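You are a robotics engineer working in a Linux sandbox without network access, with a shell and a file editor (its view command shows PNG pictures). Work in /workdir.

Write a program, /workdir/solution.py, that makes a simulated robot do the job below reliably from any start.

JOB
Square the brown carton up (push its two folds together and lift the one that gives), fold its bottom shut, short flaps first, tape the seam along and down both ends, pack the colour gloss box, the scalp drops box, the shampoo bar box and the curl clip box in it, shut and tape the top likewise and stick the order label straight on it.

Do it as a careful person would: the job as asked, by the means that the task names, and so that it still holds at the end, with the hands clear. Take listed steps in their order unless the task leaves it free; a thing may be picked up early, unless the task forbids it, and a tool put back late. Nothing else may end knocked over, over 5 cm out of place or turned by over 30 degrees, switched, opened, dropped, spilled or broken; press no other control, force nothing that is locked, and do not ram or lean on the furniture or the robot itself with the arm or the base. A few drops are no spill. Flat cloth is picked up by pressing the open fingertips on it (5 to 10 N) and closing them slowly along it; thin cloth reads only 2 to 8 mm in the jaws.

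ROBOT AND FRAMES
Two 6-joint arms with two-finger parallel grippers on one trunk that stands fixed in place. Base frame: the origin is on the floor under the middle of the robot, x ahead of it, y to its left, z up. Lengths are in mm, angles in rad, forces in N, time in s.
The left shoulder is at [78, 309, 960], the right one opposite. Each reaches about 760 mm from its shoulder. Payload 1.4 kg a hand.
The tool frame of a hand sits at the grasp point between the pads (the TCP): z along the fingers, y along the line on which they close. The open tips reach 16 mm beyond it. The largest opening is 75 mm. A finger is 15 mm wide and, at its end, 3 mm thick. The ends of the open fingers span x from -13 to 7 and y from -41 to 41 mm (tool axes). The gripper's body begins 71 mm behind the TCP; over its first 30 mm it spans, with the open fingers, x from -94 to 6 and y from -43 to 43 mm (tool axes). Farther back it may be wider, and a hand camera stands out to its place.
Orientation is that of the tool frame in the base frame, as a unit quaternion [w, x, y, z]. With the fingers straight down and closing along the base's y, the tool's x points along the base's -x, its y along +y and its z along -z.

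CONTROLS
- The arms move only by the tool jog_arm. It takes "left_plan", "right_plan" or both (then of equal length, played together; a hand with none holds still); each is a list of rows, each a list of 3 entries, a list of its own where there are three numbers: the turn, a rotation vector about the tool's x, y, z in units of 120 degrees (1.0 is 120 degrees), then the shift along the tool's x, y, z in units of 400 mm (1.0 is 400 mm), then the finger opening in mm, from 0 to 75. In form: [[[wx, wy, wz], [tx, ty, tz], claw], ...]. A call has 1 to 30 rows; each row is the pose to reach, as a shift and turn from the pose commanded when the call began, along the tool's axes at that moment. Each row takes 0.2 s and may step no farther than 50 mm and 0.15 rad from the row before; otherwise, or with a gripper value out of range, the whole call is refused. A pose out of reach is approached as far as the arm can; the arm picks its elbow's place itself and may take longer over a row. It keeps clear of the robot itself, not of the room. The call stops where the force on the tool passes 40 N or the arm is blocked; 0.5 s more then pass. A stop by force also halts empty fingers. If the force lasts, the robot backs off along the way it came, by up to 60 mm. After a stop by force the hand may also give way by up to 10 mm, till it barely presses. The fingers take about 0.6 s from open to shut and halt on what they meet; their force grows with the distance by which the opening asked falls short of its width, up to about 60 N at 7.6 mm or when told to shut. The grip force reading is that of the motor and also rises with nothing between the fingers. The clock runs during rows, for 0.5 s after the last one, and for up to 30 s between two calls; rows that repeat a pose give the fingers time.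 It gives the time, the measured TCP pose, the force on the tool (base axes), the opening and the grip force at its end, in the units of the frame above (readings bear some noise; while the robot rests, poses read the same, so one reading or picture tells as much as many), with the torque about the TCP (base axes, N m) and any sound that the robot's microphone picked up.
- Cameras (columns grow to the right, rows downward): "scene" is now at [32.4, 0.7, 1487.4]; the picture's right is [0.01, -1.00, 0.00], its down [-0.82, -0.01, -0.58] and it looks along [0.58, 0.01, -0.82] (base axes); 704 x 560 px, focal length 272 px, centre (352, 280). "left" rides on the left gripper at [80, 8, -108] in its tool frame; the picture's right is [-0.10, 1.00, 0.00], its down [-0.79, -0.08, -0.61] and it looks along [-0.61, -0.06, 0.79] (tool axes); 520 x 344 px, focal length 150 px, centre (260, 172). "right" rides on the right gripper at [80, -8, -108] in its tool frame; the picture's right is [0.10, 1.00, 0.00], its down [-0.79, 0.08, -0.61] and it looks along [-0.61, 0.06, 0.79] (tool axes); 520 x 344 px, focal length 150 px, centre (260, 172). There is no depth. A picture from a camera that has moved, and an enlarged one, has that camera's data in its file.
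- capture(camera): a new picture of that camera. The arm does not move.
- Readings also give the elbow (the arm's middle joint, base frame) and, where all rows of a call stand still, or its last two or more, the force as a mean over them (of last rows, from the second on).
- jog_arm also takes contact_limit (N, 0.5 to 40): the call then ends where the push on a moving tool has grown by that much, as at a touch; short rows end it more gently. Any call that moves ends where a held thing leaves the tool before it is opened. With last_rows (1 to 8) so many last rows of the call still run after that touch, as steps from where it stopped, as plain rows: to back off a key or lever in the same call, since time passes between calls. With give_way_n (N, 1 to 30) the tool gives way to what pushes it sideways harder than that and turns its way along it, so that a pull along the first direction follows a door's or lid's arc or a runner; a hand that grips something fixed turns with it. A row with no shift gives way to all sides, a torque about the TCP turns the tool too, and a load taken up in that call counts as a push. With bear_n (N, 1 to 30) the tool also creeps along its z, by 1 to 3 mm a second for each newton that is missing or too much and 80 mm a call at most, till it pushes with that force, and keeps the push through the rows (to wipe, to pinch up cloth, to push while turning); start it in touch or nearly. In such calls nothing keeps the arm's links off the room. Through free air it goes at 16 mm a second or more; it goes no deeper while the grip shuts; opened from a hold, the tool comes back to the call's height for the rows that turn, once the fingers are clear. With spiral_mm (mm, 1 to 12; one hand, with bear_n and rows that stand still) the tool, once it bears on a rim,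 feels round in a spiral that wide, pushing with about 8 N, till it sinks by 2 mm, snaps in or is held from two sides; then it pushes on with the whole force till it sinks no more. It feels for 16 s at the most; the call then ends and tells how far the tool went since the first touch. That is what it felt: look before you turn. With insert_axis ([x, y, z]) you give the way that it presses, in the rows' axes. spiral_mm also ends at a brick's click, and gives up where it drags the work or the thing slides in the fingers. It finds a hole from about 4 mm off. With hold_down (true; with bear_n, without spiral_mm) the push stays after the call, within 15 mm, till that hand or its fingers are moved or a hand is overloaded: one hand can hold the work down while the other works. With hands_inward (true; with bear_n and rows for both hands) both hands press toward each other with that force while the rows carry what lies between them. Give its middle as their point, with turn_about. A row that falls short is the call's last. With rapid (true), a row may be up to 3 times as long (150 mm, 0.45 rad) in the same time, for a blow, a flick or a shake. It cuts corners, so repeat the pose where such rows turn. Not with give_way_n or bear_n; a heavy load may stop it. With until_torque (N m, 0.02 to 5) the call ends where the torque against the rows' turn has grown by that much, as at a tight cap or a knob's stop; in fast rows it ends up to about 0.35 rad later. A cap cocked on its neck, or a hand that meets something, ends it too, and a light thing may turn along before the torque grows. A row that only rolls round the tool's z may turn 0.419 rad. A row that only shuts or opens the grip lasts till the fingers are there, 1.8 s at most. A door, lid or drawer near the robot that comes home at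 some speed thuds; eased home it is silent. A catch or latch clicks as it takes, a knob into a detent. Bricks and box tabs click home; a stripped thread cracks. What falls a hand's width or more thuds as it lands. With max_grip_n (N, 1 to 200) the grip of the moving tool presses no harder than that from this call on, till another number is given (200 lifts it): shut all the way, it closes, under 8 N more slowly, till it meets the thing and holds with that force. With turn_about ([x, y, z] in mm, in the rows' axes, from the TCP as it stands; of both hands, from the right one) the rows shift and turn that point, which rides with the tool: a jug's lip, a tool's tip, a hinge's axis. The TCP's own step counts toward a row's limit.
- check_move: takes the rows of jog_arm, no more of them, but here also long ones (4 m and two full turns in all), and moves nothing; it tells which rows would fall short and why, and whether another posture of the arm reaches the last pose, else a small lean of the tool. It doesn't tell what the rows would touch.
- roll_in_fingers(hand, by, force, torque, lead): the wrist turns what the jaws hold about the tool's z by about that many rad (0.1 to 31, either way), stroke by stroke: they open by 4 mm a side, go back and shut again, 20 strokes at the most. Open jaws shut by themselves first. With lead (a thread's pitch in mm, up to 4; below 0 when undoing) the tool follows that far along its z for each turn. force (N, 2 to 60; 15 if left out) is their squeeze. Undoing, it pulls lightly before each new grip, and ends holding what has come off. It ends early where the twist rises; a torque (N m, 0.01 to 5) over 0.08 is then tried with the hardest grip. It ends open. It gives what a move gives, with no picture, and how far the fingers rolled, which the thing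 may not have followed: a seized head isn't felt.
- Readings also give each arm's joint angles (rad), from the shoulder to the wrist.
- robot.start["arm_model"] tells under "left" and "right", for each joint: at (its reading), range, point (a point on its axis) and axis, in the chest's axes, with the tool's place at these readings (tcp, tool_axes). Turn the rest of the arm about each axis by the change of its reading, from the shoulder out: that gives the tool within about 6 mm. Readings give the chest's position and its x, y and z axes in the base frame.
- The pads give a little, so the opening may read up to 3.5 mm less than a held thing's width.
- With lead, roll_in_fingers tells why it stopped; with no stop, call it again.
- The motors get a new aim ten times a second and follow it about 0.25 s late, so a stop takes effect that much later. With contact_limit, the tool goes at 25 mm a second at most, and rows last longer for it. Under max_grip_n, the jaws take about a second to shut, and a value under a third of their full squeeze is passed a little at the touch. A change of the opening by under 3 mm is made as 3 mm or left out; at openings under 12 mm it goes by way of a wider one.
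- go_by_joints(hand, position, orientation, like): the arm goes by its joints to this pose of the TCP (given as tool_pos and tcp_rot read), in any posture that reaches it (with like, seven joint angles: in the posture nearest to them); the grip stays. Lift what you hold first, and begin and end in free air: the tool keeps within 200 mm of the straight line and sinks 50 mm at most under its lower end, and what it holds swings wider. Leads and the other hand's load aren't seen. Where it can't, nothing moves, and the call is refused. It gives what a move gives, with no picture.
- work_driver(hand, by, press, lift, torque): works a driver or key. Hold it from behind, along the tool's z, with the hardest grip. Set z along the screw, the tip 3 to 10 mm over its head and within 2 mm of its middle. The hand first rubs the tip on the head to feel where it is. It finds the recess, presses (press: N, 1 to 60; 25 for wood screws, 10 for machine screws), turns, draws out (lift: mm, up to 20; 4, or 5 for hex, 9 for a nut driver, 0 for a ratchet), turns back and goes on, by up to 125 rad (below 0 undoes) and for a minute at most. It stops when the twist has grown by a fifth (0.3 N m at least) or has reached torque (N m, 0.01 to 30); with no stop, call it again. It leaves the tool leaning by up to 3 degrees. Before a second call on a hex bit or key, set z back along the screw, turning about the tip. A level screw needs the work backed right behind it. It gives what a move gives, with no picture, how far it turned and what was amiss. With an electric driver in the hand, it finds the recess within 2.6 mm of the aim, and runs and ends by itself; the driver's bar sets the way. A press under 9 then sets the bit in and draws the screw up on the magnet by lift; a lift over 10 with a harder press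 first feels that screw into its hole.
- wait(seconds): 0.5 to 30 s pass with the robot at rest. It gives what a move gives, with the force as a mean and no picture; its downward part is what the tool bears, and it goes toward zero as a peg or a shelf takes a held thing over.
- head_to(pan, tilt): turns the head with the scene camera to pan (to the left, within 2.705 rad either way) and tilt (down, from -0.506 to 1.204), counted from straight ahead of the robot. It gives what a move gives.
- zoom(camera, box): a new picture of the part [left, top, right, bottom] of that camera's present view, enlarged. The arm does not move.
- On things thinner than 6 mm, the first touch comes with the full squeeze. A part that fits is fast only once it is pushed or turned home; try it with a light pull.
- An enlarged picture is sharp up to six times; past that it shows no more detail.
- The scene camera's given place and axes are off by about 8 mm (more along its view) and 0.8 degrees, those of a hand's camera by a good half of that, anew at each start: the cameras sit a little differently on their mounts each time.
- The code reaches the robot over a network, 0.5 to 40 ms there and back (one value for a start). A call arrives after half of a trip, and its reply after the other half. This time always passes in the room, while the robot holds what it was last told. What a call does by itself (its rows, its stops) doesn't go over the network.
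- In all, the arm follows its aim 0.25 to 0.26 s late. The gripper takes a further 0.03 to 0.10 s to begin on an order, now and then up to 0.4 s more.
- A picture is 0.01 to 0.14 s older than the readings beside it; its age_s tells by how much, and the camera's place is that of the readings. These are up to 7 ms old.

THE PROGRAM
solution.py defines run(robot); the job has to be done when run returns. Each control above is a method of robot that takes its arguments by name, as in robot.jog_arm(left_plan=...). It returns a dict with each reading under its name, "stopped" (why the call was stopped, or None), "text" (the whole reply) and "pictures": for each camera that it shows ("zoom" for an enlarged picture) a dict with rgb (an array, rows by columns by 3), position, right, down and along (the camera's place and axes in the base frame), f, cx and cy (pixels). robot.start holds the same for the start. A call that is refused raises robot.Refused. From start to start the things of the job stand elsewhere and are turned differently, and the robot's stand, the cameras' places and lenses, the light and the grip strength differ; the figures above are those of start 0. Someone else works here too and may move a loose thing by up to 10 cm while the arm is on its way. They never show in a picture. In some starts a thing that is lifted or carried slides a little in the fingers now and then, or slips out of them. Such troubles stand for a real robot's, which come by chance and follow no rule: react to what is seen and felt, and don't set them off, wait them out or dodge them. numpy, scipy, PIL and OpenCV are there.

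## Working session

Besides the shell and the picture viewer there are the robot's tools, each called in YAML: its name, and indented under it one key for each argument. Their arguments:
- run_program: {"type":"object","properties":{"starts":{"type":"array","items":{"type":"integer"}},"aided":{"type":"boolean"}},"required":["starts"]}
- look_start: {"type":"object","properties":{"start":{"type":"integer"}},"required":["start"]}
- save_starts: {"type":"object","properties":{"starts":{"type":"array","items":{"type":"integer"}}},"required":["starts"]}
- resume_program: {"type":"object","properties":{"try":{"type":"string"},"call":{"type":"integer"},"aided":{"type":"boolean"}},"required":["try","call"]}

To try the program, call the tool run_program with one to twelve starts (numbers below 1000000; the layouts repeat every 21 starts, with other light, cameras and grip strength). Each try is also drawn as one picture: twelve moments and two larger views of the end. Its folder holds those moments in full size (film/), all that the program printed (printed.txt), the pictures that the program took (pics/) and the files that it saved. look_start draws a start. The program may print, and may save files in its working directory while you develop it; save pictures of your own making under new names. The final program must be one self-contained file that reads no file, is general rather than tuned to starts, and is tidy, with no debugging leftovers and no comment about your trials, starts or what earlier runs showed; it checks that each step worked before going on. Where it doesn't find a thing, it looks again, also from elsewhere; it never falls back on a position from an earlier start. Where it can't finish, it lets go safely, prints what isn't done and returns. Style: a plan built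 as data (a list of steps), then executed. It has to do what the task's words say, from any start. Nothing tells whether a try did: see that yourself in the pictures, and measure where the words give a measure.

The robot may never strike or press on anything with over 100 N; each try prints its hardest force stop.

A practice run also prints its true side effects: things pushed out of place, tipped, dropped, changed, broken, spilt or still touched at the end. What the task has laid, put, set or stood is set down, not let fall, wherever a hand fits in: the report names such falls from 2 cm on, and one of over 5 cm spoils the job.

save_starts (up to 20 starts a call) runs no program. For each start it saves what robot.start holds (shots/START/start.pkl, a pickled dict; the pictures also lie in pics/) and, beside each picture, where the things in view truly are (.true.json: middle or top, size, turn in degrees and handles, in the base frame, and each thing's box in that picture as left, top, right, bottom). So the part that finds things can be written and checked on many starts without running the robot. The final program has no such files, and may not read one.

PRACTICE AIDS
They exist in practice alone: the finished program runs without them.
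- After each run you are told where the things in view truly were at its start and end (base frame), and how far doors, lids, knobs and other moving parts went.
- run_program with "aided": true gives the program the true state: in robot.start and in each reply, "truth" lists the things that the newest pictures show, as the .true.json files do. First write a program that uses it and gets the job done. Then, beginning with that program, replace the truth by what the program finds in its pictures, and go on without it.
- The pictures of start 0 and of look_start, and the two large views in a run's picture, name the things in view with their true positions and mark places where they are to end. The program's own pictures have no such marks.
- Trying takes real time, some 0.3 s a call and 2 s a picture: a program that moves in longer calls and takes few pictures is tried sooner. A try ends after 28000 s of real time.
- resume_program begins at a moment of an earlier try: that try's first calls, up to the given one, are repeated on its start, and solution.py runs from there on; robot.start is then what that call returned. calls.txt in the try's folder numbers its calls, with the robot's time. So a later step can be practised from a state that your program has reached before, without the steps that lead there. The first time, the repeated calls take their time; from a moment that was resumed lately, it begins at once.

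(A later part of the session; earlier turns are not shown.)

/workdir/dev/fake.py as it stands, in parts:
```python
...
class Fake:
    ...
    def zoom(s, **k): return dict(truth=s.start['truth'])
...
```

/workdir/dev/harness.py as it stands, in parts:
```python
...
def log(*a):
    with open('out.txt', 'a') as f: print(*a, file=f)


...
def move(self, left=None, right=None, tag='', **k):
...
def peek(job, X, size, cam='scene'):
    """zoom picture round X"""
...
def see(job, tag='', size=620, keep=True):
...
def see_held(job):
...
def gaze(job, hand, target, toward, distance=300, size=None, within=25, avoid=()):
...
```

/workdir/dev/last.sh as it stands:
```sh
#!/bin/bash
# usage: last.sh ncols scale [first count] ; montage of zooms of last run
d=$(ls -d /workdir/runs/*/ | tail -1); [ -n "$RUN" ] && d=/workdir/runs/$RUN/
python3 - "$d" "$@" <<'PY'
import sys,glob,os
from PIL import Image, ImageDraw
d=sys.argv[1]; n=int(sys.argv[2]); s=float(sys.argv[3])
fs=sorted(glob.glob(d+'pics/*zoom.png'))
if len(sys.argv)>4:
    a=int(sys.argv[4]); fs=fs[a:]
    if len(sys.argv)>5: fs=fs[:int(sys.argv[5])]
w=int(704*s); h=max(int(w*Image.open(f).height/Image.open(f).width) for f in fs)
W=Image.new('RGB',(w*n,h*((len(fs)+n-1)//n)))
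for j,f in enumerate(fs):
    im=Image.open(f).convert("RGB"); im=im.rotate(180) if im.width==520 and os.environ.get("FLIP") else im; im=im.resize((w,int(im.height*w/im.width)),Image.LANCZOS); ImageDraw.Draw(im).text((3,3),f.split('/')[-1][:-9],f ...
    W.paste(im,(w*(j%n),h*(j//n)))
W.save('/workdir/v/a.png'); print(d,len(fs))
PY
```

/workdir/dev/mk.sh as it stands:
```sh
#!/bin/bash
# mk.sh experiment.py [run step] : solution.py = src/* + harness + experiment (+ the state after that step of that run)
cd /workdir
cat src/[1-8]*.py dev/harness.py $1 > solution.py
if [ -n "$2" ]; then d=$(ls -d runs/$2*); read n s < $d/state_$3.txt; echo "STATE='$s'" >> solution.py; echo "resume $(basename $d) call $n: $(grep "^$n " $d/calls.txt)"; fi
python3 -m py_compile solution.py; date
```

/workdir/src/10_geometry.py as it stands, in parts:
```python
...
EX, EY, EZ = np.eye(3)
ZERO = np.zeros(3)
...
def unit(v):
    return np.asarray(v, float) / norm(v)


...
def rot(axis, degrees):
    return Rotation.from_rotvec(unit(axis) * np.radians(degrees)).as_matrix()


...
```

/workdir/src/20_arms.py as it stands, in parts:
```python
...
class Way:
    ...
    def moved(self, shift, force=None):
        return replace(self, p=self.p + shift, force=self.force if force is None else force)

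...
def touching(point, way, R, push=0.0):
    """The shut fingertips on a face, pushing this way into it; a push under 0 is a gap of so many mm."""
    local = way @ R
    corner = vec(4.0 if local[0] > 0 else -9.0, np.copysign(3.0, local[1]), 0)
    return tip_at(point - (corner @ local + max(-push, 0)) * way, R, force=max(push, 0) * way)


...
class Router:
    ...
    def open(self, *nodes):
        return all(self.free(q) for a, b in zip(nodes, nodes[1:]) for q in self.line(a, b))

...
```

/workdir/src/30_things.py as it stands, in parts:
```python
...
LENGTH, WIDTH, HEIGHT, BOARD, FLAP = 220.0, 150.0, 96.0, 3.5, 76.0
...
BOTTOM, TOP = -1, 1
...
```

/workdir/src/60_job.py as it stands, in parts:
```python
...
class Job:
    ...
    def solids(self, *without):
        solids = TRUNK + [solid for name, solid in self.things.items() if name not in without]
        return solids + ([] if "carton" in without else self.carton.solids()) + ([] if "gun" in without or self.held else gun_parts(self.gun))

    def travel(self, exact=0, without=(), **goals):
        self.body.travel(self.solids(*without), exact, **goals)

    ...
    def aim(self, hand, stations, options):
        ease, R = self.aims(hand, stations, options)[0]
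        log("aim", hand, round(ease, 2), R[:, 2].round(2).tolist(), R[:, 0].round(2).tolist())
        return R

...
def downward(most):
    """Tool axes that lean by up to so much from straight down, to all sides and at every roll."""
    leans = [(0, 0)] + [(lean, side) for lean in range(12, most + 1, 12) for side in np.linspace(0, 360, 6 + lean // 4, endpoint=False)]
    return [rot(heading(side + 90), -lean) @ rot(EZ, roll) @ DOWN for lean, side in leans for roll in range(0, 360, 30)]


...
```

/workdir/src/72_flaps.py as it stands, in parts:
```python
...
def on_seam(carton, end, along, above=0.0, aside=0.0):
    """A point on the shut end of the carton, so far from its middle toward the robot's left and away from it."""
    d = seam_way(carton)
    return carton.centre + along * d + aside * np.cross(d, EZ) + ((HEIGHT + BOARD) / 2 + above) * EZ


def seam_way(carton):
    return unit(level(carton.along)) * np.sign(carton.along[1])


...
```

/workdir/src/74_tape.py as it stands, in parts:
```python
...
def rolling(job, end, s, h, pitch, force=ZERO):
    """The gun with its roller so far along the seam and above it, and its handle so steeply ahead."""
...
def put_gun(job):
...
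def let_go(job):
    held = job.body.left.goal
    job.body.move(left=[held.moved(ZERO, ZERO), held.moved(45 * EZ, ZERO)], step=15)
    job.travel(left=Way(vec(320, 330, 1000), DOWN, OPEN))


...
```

View /workdir/v/a.png

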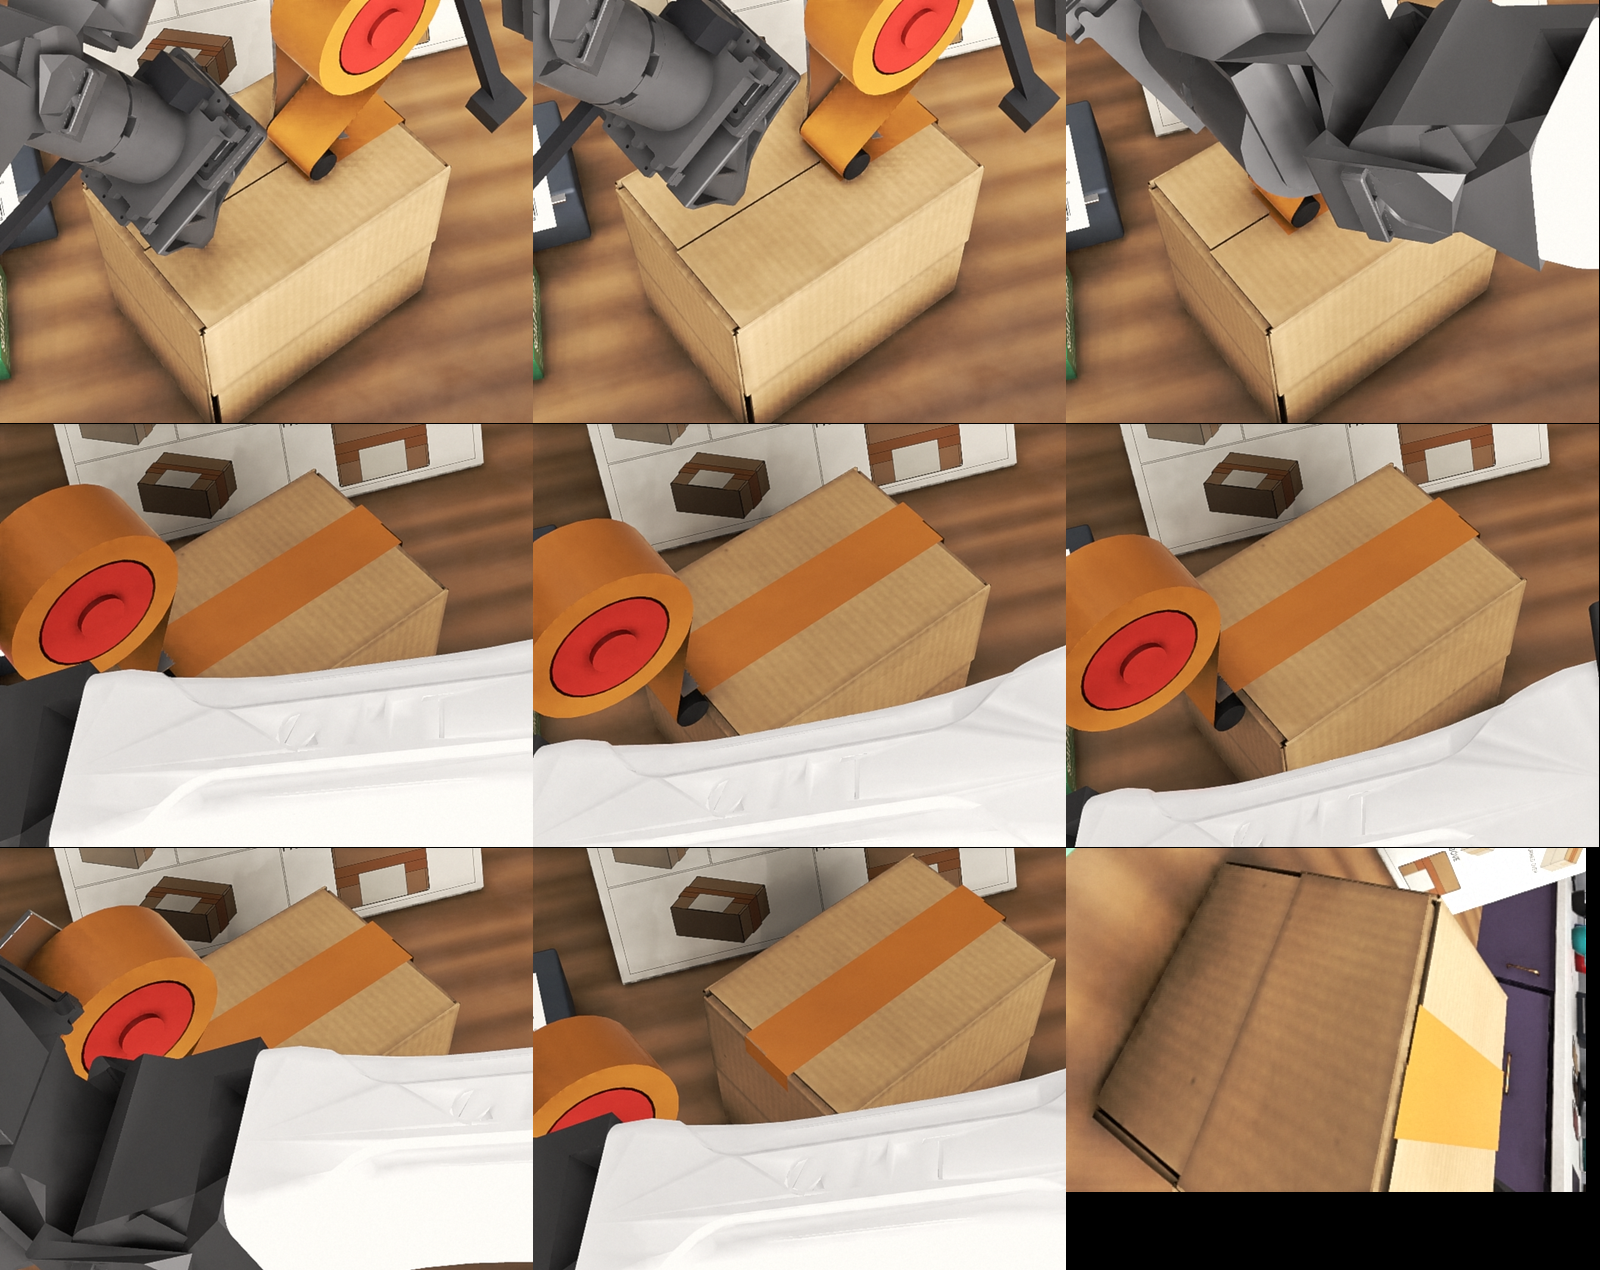

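```bash
cd /workdir && cat > dev/x11.py <<'E'
half = LENGTH / 2 + BOARD
def test(job, end=BOTTOM):
    body, d = job.body, seam_way(job.carton)
    held = body.left.goal
    body.move(left=[held.moved(ZERO, ZERO), held.moved(45 * EZ, ZERO)], step=15)
    job.travel(right=rolling(job, end, -half - 45, -58, 88))
    see_held(job)
    R=None
    for F,pitch,h0,h1 in ((6,88,-58,-30),(9,88,-58,-30),(6,115,-58,-30),(9,115,-30,-58),(12,100,-58,-8)):
        see(job,'now',420); d = seam_way(job.carton)
        spot=on_seam(job.carton,end,half,-35)
        if R is None:
            R=job.aim('left',lambda a:[(touching(spot,-d,a,p),job.solids()) for p in (-25,0)],[a for a in downward(72) if a[:,2]@-d>0.5])
            job.travel(left=touching(spot,-d,R,-25))
        body.move(touching(spot,-d,R,-7),rolling(job, end, -half - 20, h0, pitch), step=15, exact=2, tag='near')
        body.move(touching(spot,-d,R,F),rolling(job, end, -half - 12, h0, pitch, F * d), step=4, hold=3, tag='press')
        body.move(right=rolling(job, end, -half - 12, h1, pitch, F * d+np.sign(h1-h0)*EZ), step=5, hold=1, tag='roll')
        log('   force', body.last['right_force'])
        body.move([touching(spot,-d,R,0),touching(spot,-d,R,-20)],[rolling(job, end, -half - 12, h1, pitch),rolling(job, end, -half - 32, h1, pitch)],step=6)
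        w=rolling(job,end,-half-90,-80,88); c=on_seam(job.carton,end,-half-90,-80); T=rot(d,25)
        body.move(right=[rolling(job,end,-half-70,-60,88),replace(w,p=c+T@(w.p-c),R=T@w.R)],step=25)
        peek(job,on_seam(job.carton,end,-half,-35),260,'right')
        body.move(right=rolling(job,end,-half-60,-58,88),step=25)
STEPS=[('hold2',None),('test',test)]
E
dev/mk.sh dev/x11.py 049 hold2; python3 dev/fake.py | grep -v "e=\["
```

```text
resume 049_start12 call 189: 189 359.3 s zoom
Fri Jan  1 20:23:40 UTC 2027
aim left 1.04 [-0.06, -0.58, -0.81] [-1.0, 0.02, 0.06]
   force [0, 0, 0]
   force [0, 0, 0]
   force [0, 0, 0]
   force [0, 0, 0]
   force [0, 0, 0]
== test done #223 t=72.6 cpu=1.9
```

resume_program:
  try: "049_start12"
  call: 189
  aided: true

```text
start 12: the program ran to its end; ended at 447 s after 59 calls; force stops 0; side effects: po gun is still touched; picture: runs/050_start12/film.png
truly, at the start (base frame, mm): brown carton middle [440.0, -145.0, 742.0], turned -90.0 degrees; colour gloss box middle [359.0, 245.0, 758.0], turned 14.0 degrees; brown carton inside top [398.0, -145.0, 818.0], turned -90.0 degrees; scalp drops box middle [491.0, 96.0, 758.0], turned 84.0 degrees; shampoo bar box middle [310.0, 81.0, 755.0], turned -53.0 degrees; curl clip box middle [533.0, 201.0, 752.0], turned -28.0 degrees; order label middle [590.0, 80.0, 815.0], turned -90.0 degrees; brown carton left bottom flap middle [358.0, -110.0, 748.0], turned to 0.0 degrees (shut 90.0, open 0.0); brown carton front bottom flap middle [354.0, -145.0, 742.0], turned to 0.0 degrees (shut 90.0, open 0.0); brown carton left wall middle [440.0, -110.0, 748.0], turned to 2.0 degrees (shut 90.0, open 0.0); brown carton back bottom flap middle [354.0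, -295.0, 751.0], turned to 0.0 degrees (shut 90.0, open 0.0); brown carton left top flap middle [522.0, -110.0, 748.0], turned to 0.0 degrees (shut 90.0, open 0.0); brown carton front top flap middle [526.0, -145.0, 742.0], turned to 0.0 degrees (shut 90.0, open 0.0); brown carton back wall middle [440.0, -295.0, 751.0], turned to 178.0 degrees (shut 90.0, open 0.0); brown carton back top flap middle [526.0, -295.0, 751.0], turned to 0.0 degrees (shut 90.0, open 0.0); label feeder middle [616.0, 80.0, 777.0], turned -90.0 degrees
truly, at the end (base frame, mm): brown carton middle [544.0, -139.0, 864.0], turned 94.0 degrees; colour gloss box middle [359.0, 245.0, 758.0], turned 14.0 degrees; brown carton inside top [467.0, -145.0, 906.0], turned 94.0 degrees; scalp drops box middle [491.0, 96.0, 758.0], turned 84.0 degrees; shampoo bar box middle [310.0, 81.0, 755.0], turned -53.0 degrees; curl clip box middle [533.0, 201.0, 752.0], turned -28.0 degrees; order label middle [590.0, 80.0, 815.0], turned -90.0 degrees; brown carton right wall middle [458.0, -32.0, 864.0], turned to 89.2 degrees (shut 90.0, open 0.0); brown carton right bottom flap middle [461.0, -70.0, 908.0], turned to 90.0 degrees (shut 90.0, open 0.0); red tape gun middle [484.0, -362.0, 998.0], turned -61.0 degrees; brown carton right top flap middle [459.0, -32.0, 782.0], turned to -0.0 degrees (shut 90.0, open 0.0); brown carton back bottom flap middle [428.0, -146.0, 912.0], turned to 90.2 degrees (shut 90.0, open 0.0); brown carton front bottom flap middle [505.0, -142.0, 912.0], turned to 90.3 degrees (shut 90.0, open 0.0); brown carton back wall middle [390.0, -149.0, 864.0], turned to 90.8 degrees (shut 90.0, open 0.0); brown carton left bottom flap middle [473.0, -217.0, 908.0], turned to 90.0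 degrees (shut 90.0, open 0.0); brown carton back top flap middle [390.0, -149.0, 778.0], turned to -0.0 degrees (shut 90.0, open 0.0)
truly, parts that move: brown carton left bottom flap turns from 90 (shut) to 0 (open) degrees: 0 at the start, 0 to 90.3 on the way, 90 at the end; brown carton front bottom flap turns from 90 (shut) to 0 (open) degrees: 0 at the start, 0 to 90.3 on the way, 90.3 at the end; brown carton left wall turns from 90 (shut) to 0 (open) degrees: 2 at the start, 2 to 89.3 on the way, 89.2 at the end; brown carton back bottom flap turns from 90 (shut) to 0 (open) degrees: 0 at the start, 0 to 90.3 on the way, 90.2 at the end; brown carton left top flap turns from 90 (shut) to 0 (open) degrees: 0 at the start, 0 to 0 on the way, -0 at the end; brown carton front top flap turns from 90 (shut) to 0 (open) degrees: 0 at the start, -0.9 to 1.8 on the way, 1 at the end; brown carton back wall turns from 90 (shut) to 0 (open) degrees: 178 at the start, 90.7 to 178 on the way, 90.8 at the end; brown carton back top flap turns from 90 (shut) to 0 (open) degrees: 0 at the start, -0.2 to 0 on the way, -0 at the end
```

```bash
cd /workdir; cat $(ls -d runs/*/ | tail -1)out.txt | sed 's/np.float64//g' | cut -c1-130 | grep -v "^aim\|pinch #\|near #"; FLIP=1 dev/last.sh 4 0.55 -11
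```

```text
  HELD scene [ 49.7 -17.5  12.8] -> [ 59.1 -17.3   6.7] 90 [[463.0, -333.0, 1077.0]]
  SEE now #194 c=[ 463.4 -155.2  864. ] psi=-83.4 up=[-0. -0.] ang=89.2 bb=90 fb=90 lb=90 rb=90 rt=-0 err=0.8
  press #199 t=383.8 l tip=[452.7 -40.8 880.9] e=[ 2.6 -1.9  2.1] re=[-0.5 -0.5  0. ] w=0.0
  press #199 t=383.8 r tip=[ 509.2 -299.4 1056.4] e=[-0.   2.8  5.5] re=[ 1.2 -0.5  0.1] w=21.8
  roll #200 t=385.7 r tip=[ 508.2 -299.7 1082.2] e=[-1.1  2.5  3.3] re=[ 1.1 -0.6 -0. ] w=21.8
   force [2.2, -4.8, -11.6]
  SEE now #206 c=[ 464.  -152.3  864. ] psi=-83.2 up=[-0.  -0.1] ang=89.2 bb=90 fb=90 ft=1 lb=90 rb=90 rt=-0 err=0.7
  press #210 t=396.9 l tip=[448.5 -38.9 881.3] e=[-1.6 -2.8  2.6] re=[-0.4 -0.3 -0.2] w=0.0
  press #210 t=396.9 r tip=[ 507.2 -294.5 1047.7] e=[-3.2  4.4 -2.8] re=[1.8 0.9 0.5] w=21.8
  roll #211 t=398.9 r tip=[ 508.5 -293.8 1075.6] e=[-1.9  5.  -3. ] re=[1.7 0.6 0.5] w=21.9
   force [2.5, -9.2, -10.8]
  SEE now #217 c=[ 467.1 -149.4  864. ] psi=-83.1 up=[-0.1 -0. ] ang=89.2 bb=90 bt=-0 fb=90 lb=90 rb=90 rt=0 err=0.6
  press #221 t=410.5 l tip=[451.7 -36.1 880.4] e=[-1.4 -2.9  1.7] re=[-0.2 -0.1 -0.2] w=0.0
  press #221 t=410.5 r tip=[ 521.7 -378.7 1017.9] e=[-2.2  2.4  0.1] re=[1.7 0.6 0.2] w=21.8
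  roll #222 t=412.4 r tip=[ 521.5 -377.6 1042.7] e=[-2.3  3.6 -2.9] re=[1.5 1.1 0.3] w=21.8
   force [0.5, -6.6, -10.3]
  SEE now #228 c=[ 468.4 -148.   864. ] psi=-84.0 up=[0. 0.] ang=89.2 bb=90 bt=-0 fb=90 lb=90 rb=90 rt=0 err=0.7
  press #232 t=424.9 l tip=[453.7 -35.7 882.2] e=[-2.3 -3.8  3.3] re=[-1.   0.4 -0. ] w=0.0
  press #232 t=424.9 r tip=[ 518.8 -376.9 1044.2] e=[-2.9  3.6 -1.5] re=[2.2 1.1 0.3] w=21.8
  roll #233 t=426.8 r tip=[ 518.3 -377.3 1012.9] e=[-3.3  3.2 -4.7] re=[2.1 1.2 0.1] w=21.8
   force [-0.2, -12.1, 0.9]
  SEE now #239 c=[ 466.6 -146.5  864. ] psi=-85.0 up=[ 0. -0.] ang=89.2 bb=90 fb=90 ft=1 lb=90 rb=90 rt=0 err=0.6
  press #242 t=437.9 l tip=[456.7 -34.9 883.1] e=[ 0.1 -4.7  4.2] re=[-0.9 -0.6 -0.2] w=0.0
  press #242 t=437.9 r tip=[ 509.  -327.6 1042.2] e=[-2.7  6.5  1. ] re=[2.8 0.4 0.8] w=22.1
  roll #243 t=440.6 r tip=[ 507.3 -325.7 1088.6] e=[-4.3  8.5 -2.3] re=[2.7 1.1 0.3] w=22.2
   force [0.9, -11.3, -8.6]
== test done #248 t=447.2 cpu=1.9
/workdir/runs/050_start12/ 11
```

View /workdir/v/a.png

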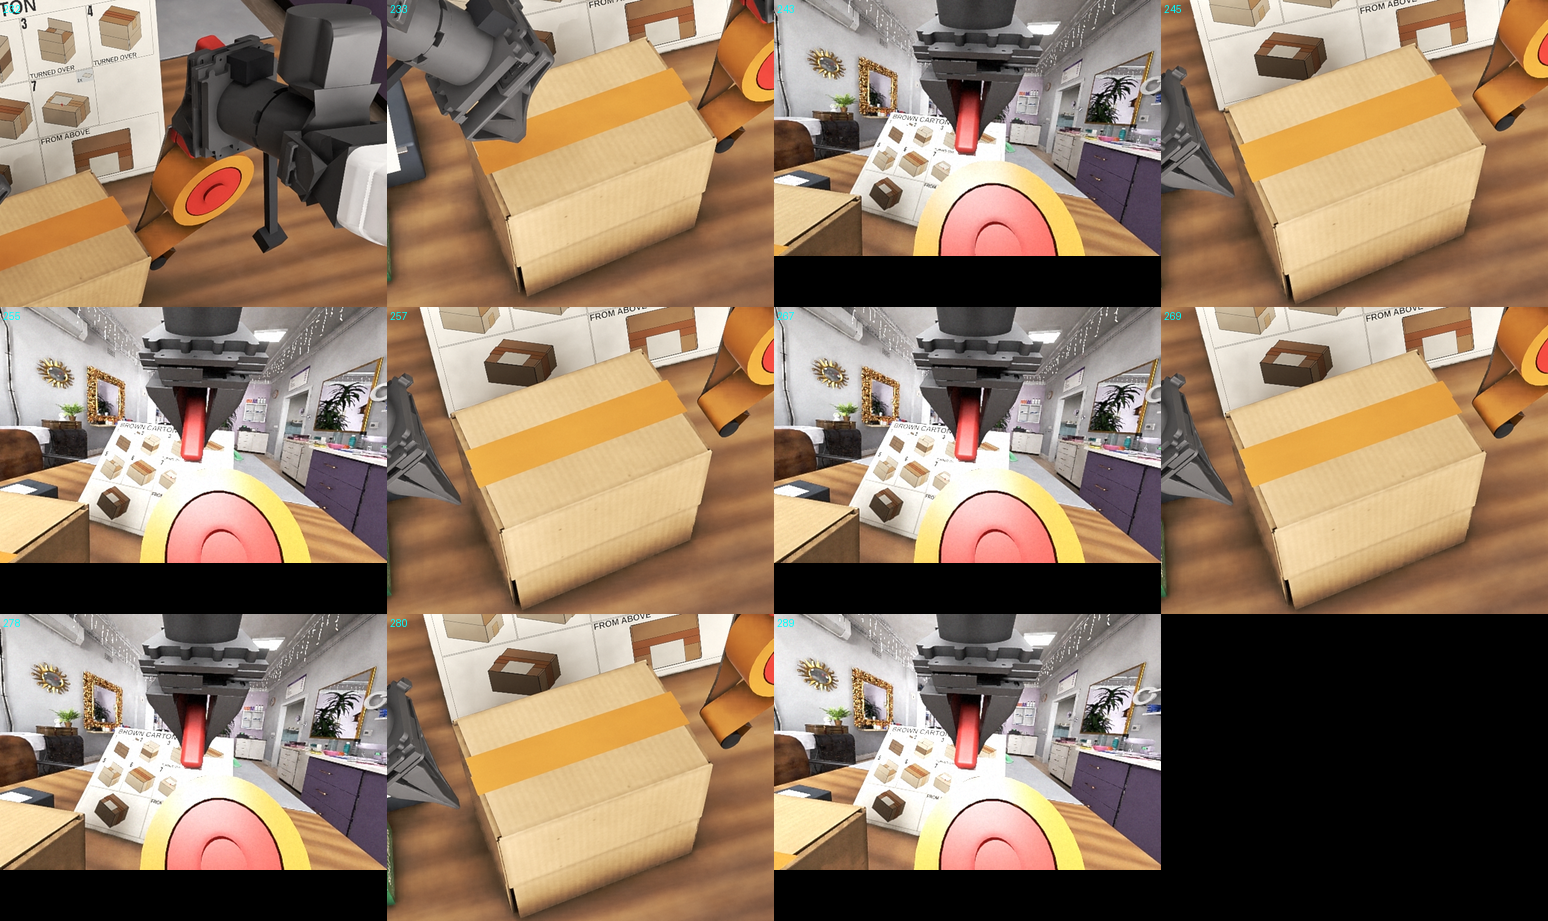

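```bash
cd /workdir && python3 -c "
from PIL import Image
W=Image.new('RGB',(1500,1000))
for i,n in enumerate((243,256,267,278,289)):
    im=Image.open(f'runs/050_start12/pics/{n}_zoom.png').rotate(180).crop((0,244,150,344)).resize((500,333),Image.LANCZOS); W.paste(im,(500*(i%3),333*(i//3)))
W.paste(Image.open('runs/050_start12/film.png').crop((0,600,1280,1000)).resize((1066,333)),(0,666))
W.save('v/a.png')"; ls runs/050_start12/film
```

```text
00_175s.png
01_196s.png
02_207s.png
03_233s.png
04_247s.png
05_275s.png
06_291s.png
07_329s.png
08_352s.png
09_393s.png
10_414s.png
11_447s.pngTraceback (most recent call last):
  File "<string>", line 5, in <module>
    im=Image.open(f'runs/050_start12/pics/{n}_zoom.png').rotate(180).crop((0,244,150,344)).resize((500,333),Image.LANCZOS); W.paste(im,(500*(i%3),333*(i//3)))
       ~~~~~~~~~~^^^^^^^^^^^^^^^^^^^^^^^^^^^^^^^^^^^^^^^
    fp = builtins.open(filename, "rb")
FileNotFoundError: [Errno 2] No such file or directory: 'runs/050_start12/pics/256_zoom.png'
```

View /workdir/v/a.png

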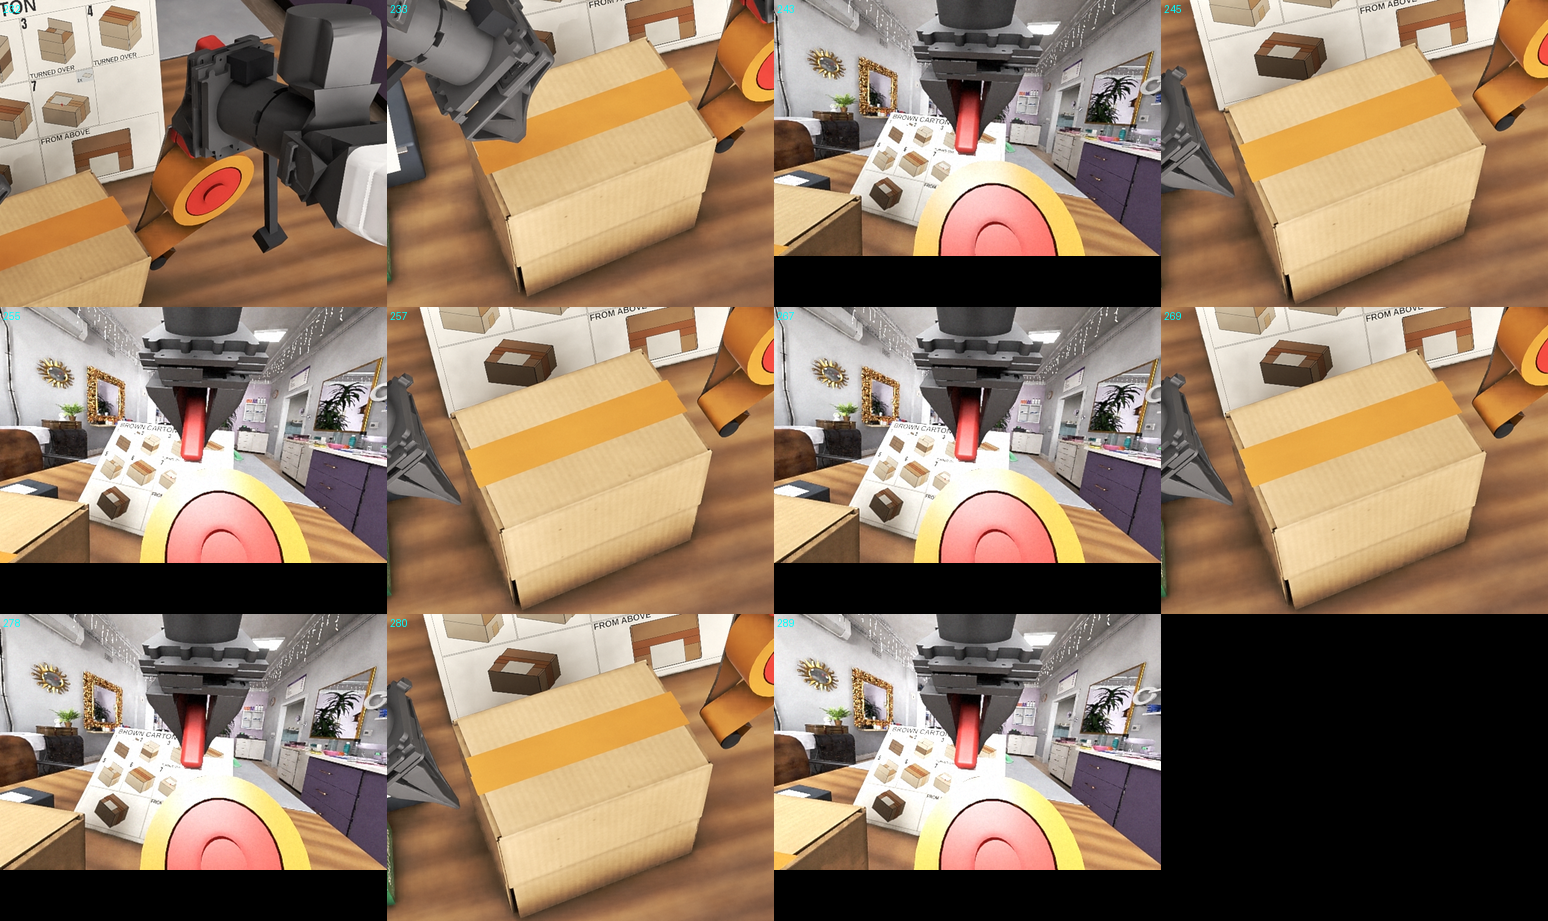

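```bash
cd /workdir && python3 -c "
from PIL import Image
import glob
fs=sorted(glob.glob('runs/050_start12/pics/*zoom.png'))[-10:]
W=Image.new('RGB',(1500,1000)); i=j=0
for f in fs:
    im=Image.open(f)
    if im.width==520:
        W.paste(im.rotate(180).crop((0,244,150,344)).resize((500,333),Image.LANCZOS),(500*(i%3),333*(i//3))); i+=1
    else:
        W.paste(im.crop((420,80,600,280)).resize((300,333),Image.LANCZOS),(300*j,666)); j+=1
W.save('v/a.png')"
```

```text
(no output)
```

View /workdir/v/a.png

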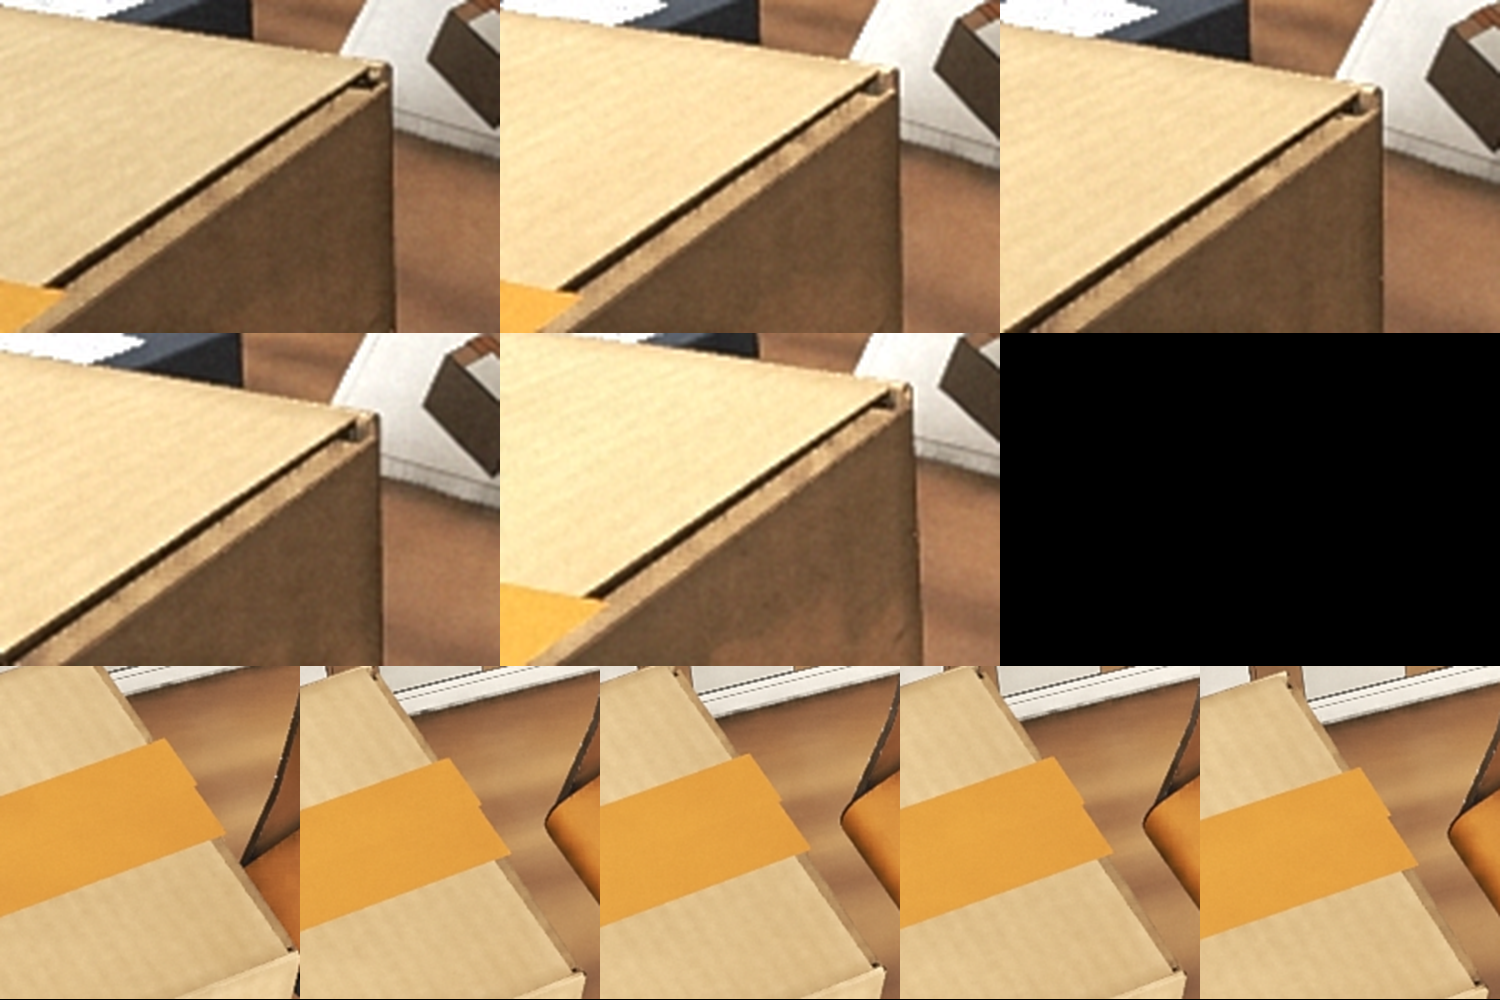

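```bash
cd /workdir; cat > dev/x12.py <<'E'
half = LENGTH / 2 + BOARD
def test(job, end=BOTTOM):
    body, d = job.body, seam_way(job.carton)
    body.move(right=[rolling(job, end, -40, 12, 80), rolling(job, end, -50, 50, 80)], step=8)
    let_go(job)
    job.grasp=job.held.centre
    put_gun(job)
    gaze(job,'right',on_seam(job.carton,end,-half,-30), unit(d-0.4*EZ), 220, 200)
    see(job,'end',420)
STEPS=[('tape',None),('test',test)]
E
dev/mk.sh dev/x12.py 043 tape; python3 dev/fake.py | grep -v "e=\["
```

```text
resume 043_start12 call 132: 132 223.9 s zoom
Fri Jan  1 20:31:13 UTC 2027
gaze 0.23 [0.1, 0.87, -0.48]
== test done #142 t=27.2 cpu=0.2
```

resume_program:
  try: "043_start12"
  call: 132
  aided: true

```text
start 12: the program ran to its end; ended at 253 s after 15 calls; force stops 0; side effects: none; picture: runs/051_start12/film.png
truly, at the start (base frame, mm): brown carton middle [440.0, -145.0, 742.0], turned -90.0 degrees; colour gloss box middle [359.0, 245.0, 758.0], turned 14.0 degrees; brown carton inside top [398.0, -145.0, 818.0], turned -90.0 degrees; scalp drops box middle [491.0, 96.0, 758.0], turned 84.0 degrees; shampoo bar box middle [310.0, 81.0, 755.0], turned -53.0 degrees; curl clip box middle [533.0, 201.0, 752.0], turned -28.0 degrees; order label middle [590.0, 80.0, 815.0], turned -90.0 degrees; brown carton left bottom flap middle [358.0, -110.0, 748.0], turned to 0.0 degrees (shut 90.0, open 0.0); brown carton front bottom flap middle [354.0, -145.0, 742.0], turned to 0.0 degrees (shut 90.0, open 0.0); brown carton left wall middle [440.0, -110.0, 748.0], turned to 2.0 degrees (shut 90.0, open 0.0); brown carton back bottom flap middle [354.0, -295.0, 751.0], turned to 0.0 degrees (shut 90.0, open 0.0); brown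 carton left top flap middle [522.0, -110.0, 748.0], turned to 0.0 degrees (shut 90.0, open 0.0); brown carton front top flap middle [526.0, -145.0, 742.0], turned to 0.0 degrees (shut 90.0, open 0.0); brown carton back wall middle [440.0, -295.0, 751.0], turned to 178.0 degrees (shut 90.0, open 0.0); brown carton back top flap middle [526.0, -295.0, 751.0], turned to 0.0 degrees (shut 90.0, open 0.0); label feeder middle [616.0, 80.0, 777.0], turned -90.0 degrees
truly, at the end (base frame, mm): brown carton middle [377.0, -170.0, 864.0], turned -70.0 degrees; colour gloss box middle [359.0, 245.0, 758.0], turned 14.0 degrees; brown carton inside top [449.0, -144.0, 906.0], turned -70.0 degrees; scalp drops box middle [491.0, 96.0, 758.0], turned 84.0 degrees; shampoo bar box middle [310.0, 81.0, 755.0], turned -53.0 degrees; curl clip box middle [533.0, 201.0, 752.0], turned -28.0 degrees; order label middle [590.0, 80.0, 815.0], turned -90.0 degrees; brown carton right wall middle [488.0, -250.0, 864.0], turned to 89.3 degrees (shut 90.0, open 0.0); brown carton right bottom flap middle [475.0, -214.0, 908.0], turned to 90.0 degrees (shut 90.0, open 0.0); brown carton right top flap middle [488.0, -250.0, 782.0], turned to -0.0 degrees (shut 90.0, open 0.0); brown carton front bottom flap middle [413.0, -157.0, 912.0], turned to 90.3 degrees (shut 90.0, open 0.0); red tape gun middle [457.0, -527.0, 769.0], turned 24.0 degrees; brown carton front top flap middle [377.0, -170.0, 778.0], turned to 0.7 degrees (shut 90.0, open 0.0); brown carton back bottom flap middle [486.0, -132.0, 912.0], turned to 90.3 degrees (shut 90.0, open 0.0); brown carton back wall middle [522.0, -119.0, 864.0], turned to 90.7 degrees (shut 90.0, open 0.0); brown carton left bottom flap middle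 [423.0, -76.0, 908.0], turned to 90.0 degrees (shut 90.0, open 0.0)
truly, parts that move: brown carton left bottom flap turns from 90 (shut) to 0 (open) degrees: 0 at the start, 0 to 90 on the way, 90 at the end; brown carton front bottom flap turns from 90 (shut) to 0 (open) degrees: 0 at the start, 0 to 90.3 on the way, 90.3 at the end; brown carton left wall turns from 90 (shut) to 0 (open) degrees: 2 at the start, 2 to 89.3 on the way, 89.3 at the end; brown carton back bottom flap turns from 90 (shut) to 0 (open) degrees: 0 at the start, 0 to 90.3 on the way, 90.3 at the end; brown carton left top flap turns from 90 (shut) to 0 (open) degrees: 0 at the start, 0 to 0 on the way, -0 at the end; brown carton front top flap turns from 90 (shut) to 0 (open) degrees: 0 at the start, 0 to 0.7 on the way, 0.7 at the end; brown carton back wall turns from 90 (shut) to 0 (open) degrees: 178 at the start, 90.7 to 178 on the way, 90.7 at the end; brown carton back top flap turns from 90 (shut) to 0 (open) degrees: 0 at the start, 0 to 0.7 on the way, 0.7 at the end
```

```bash
cd /workdir; FLIP=1 dev/last.sh 2 1 -2
```

```text
/workdir/runs/051_start12/ 2
```

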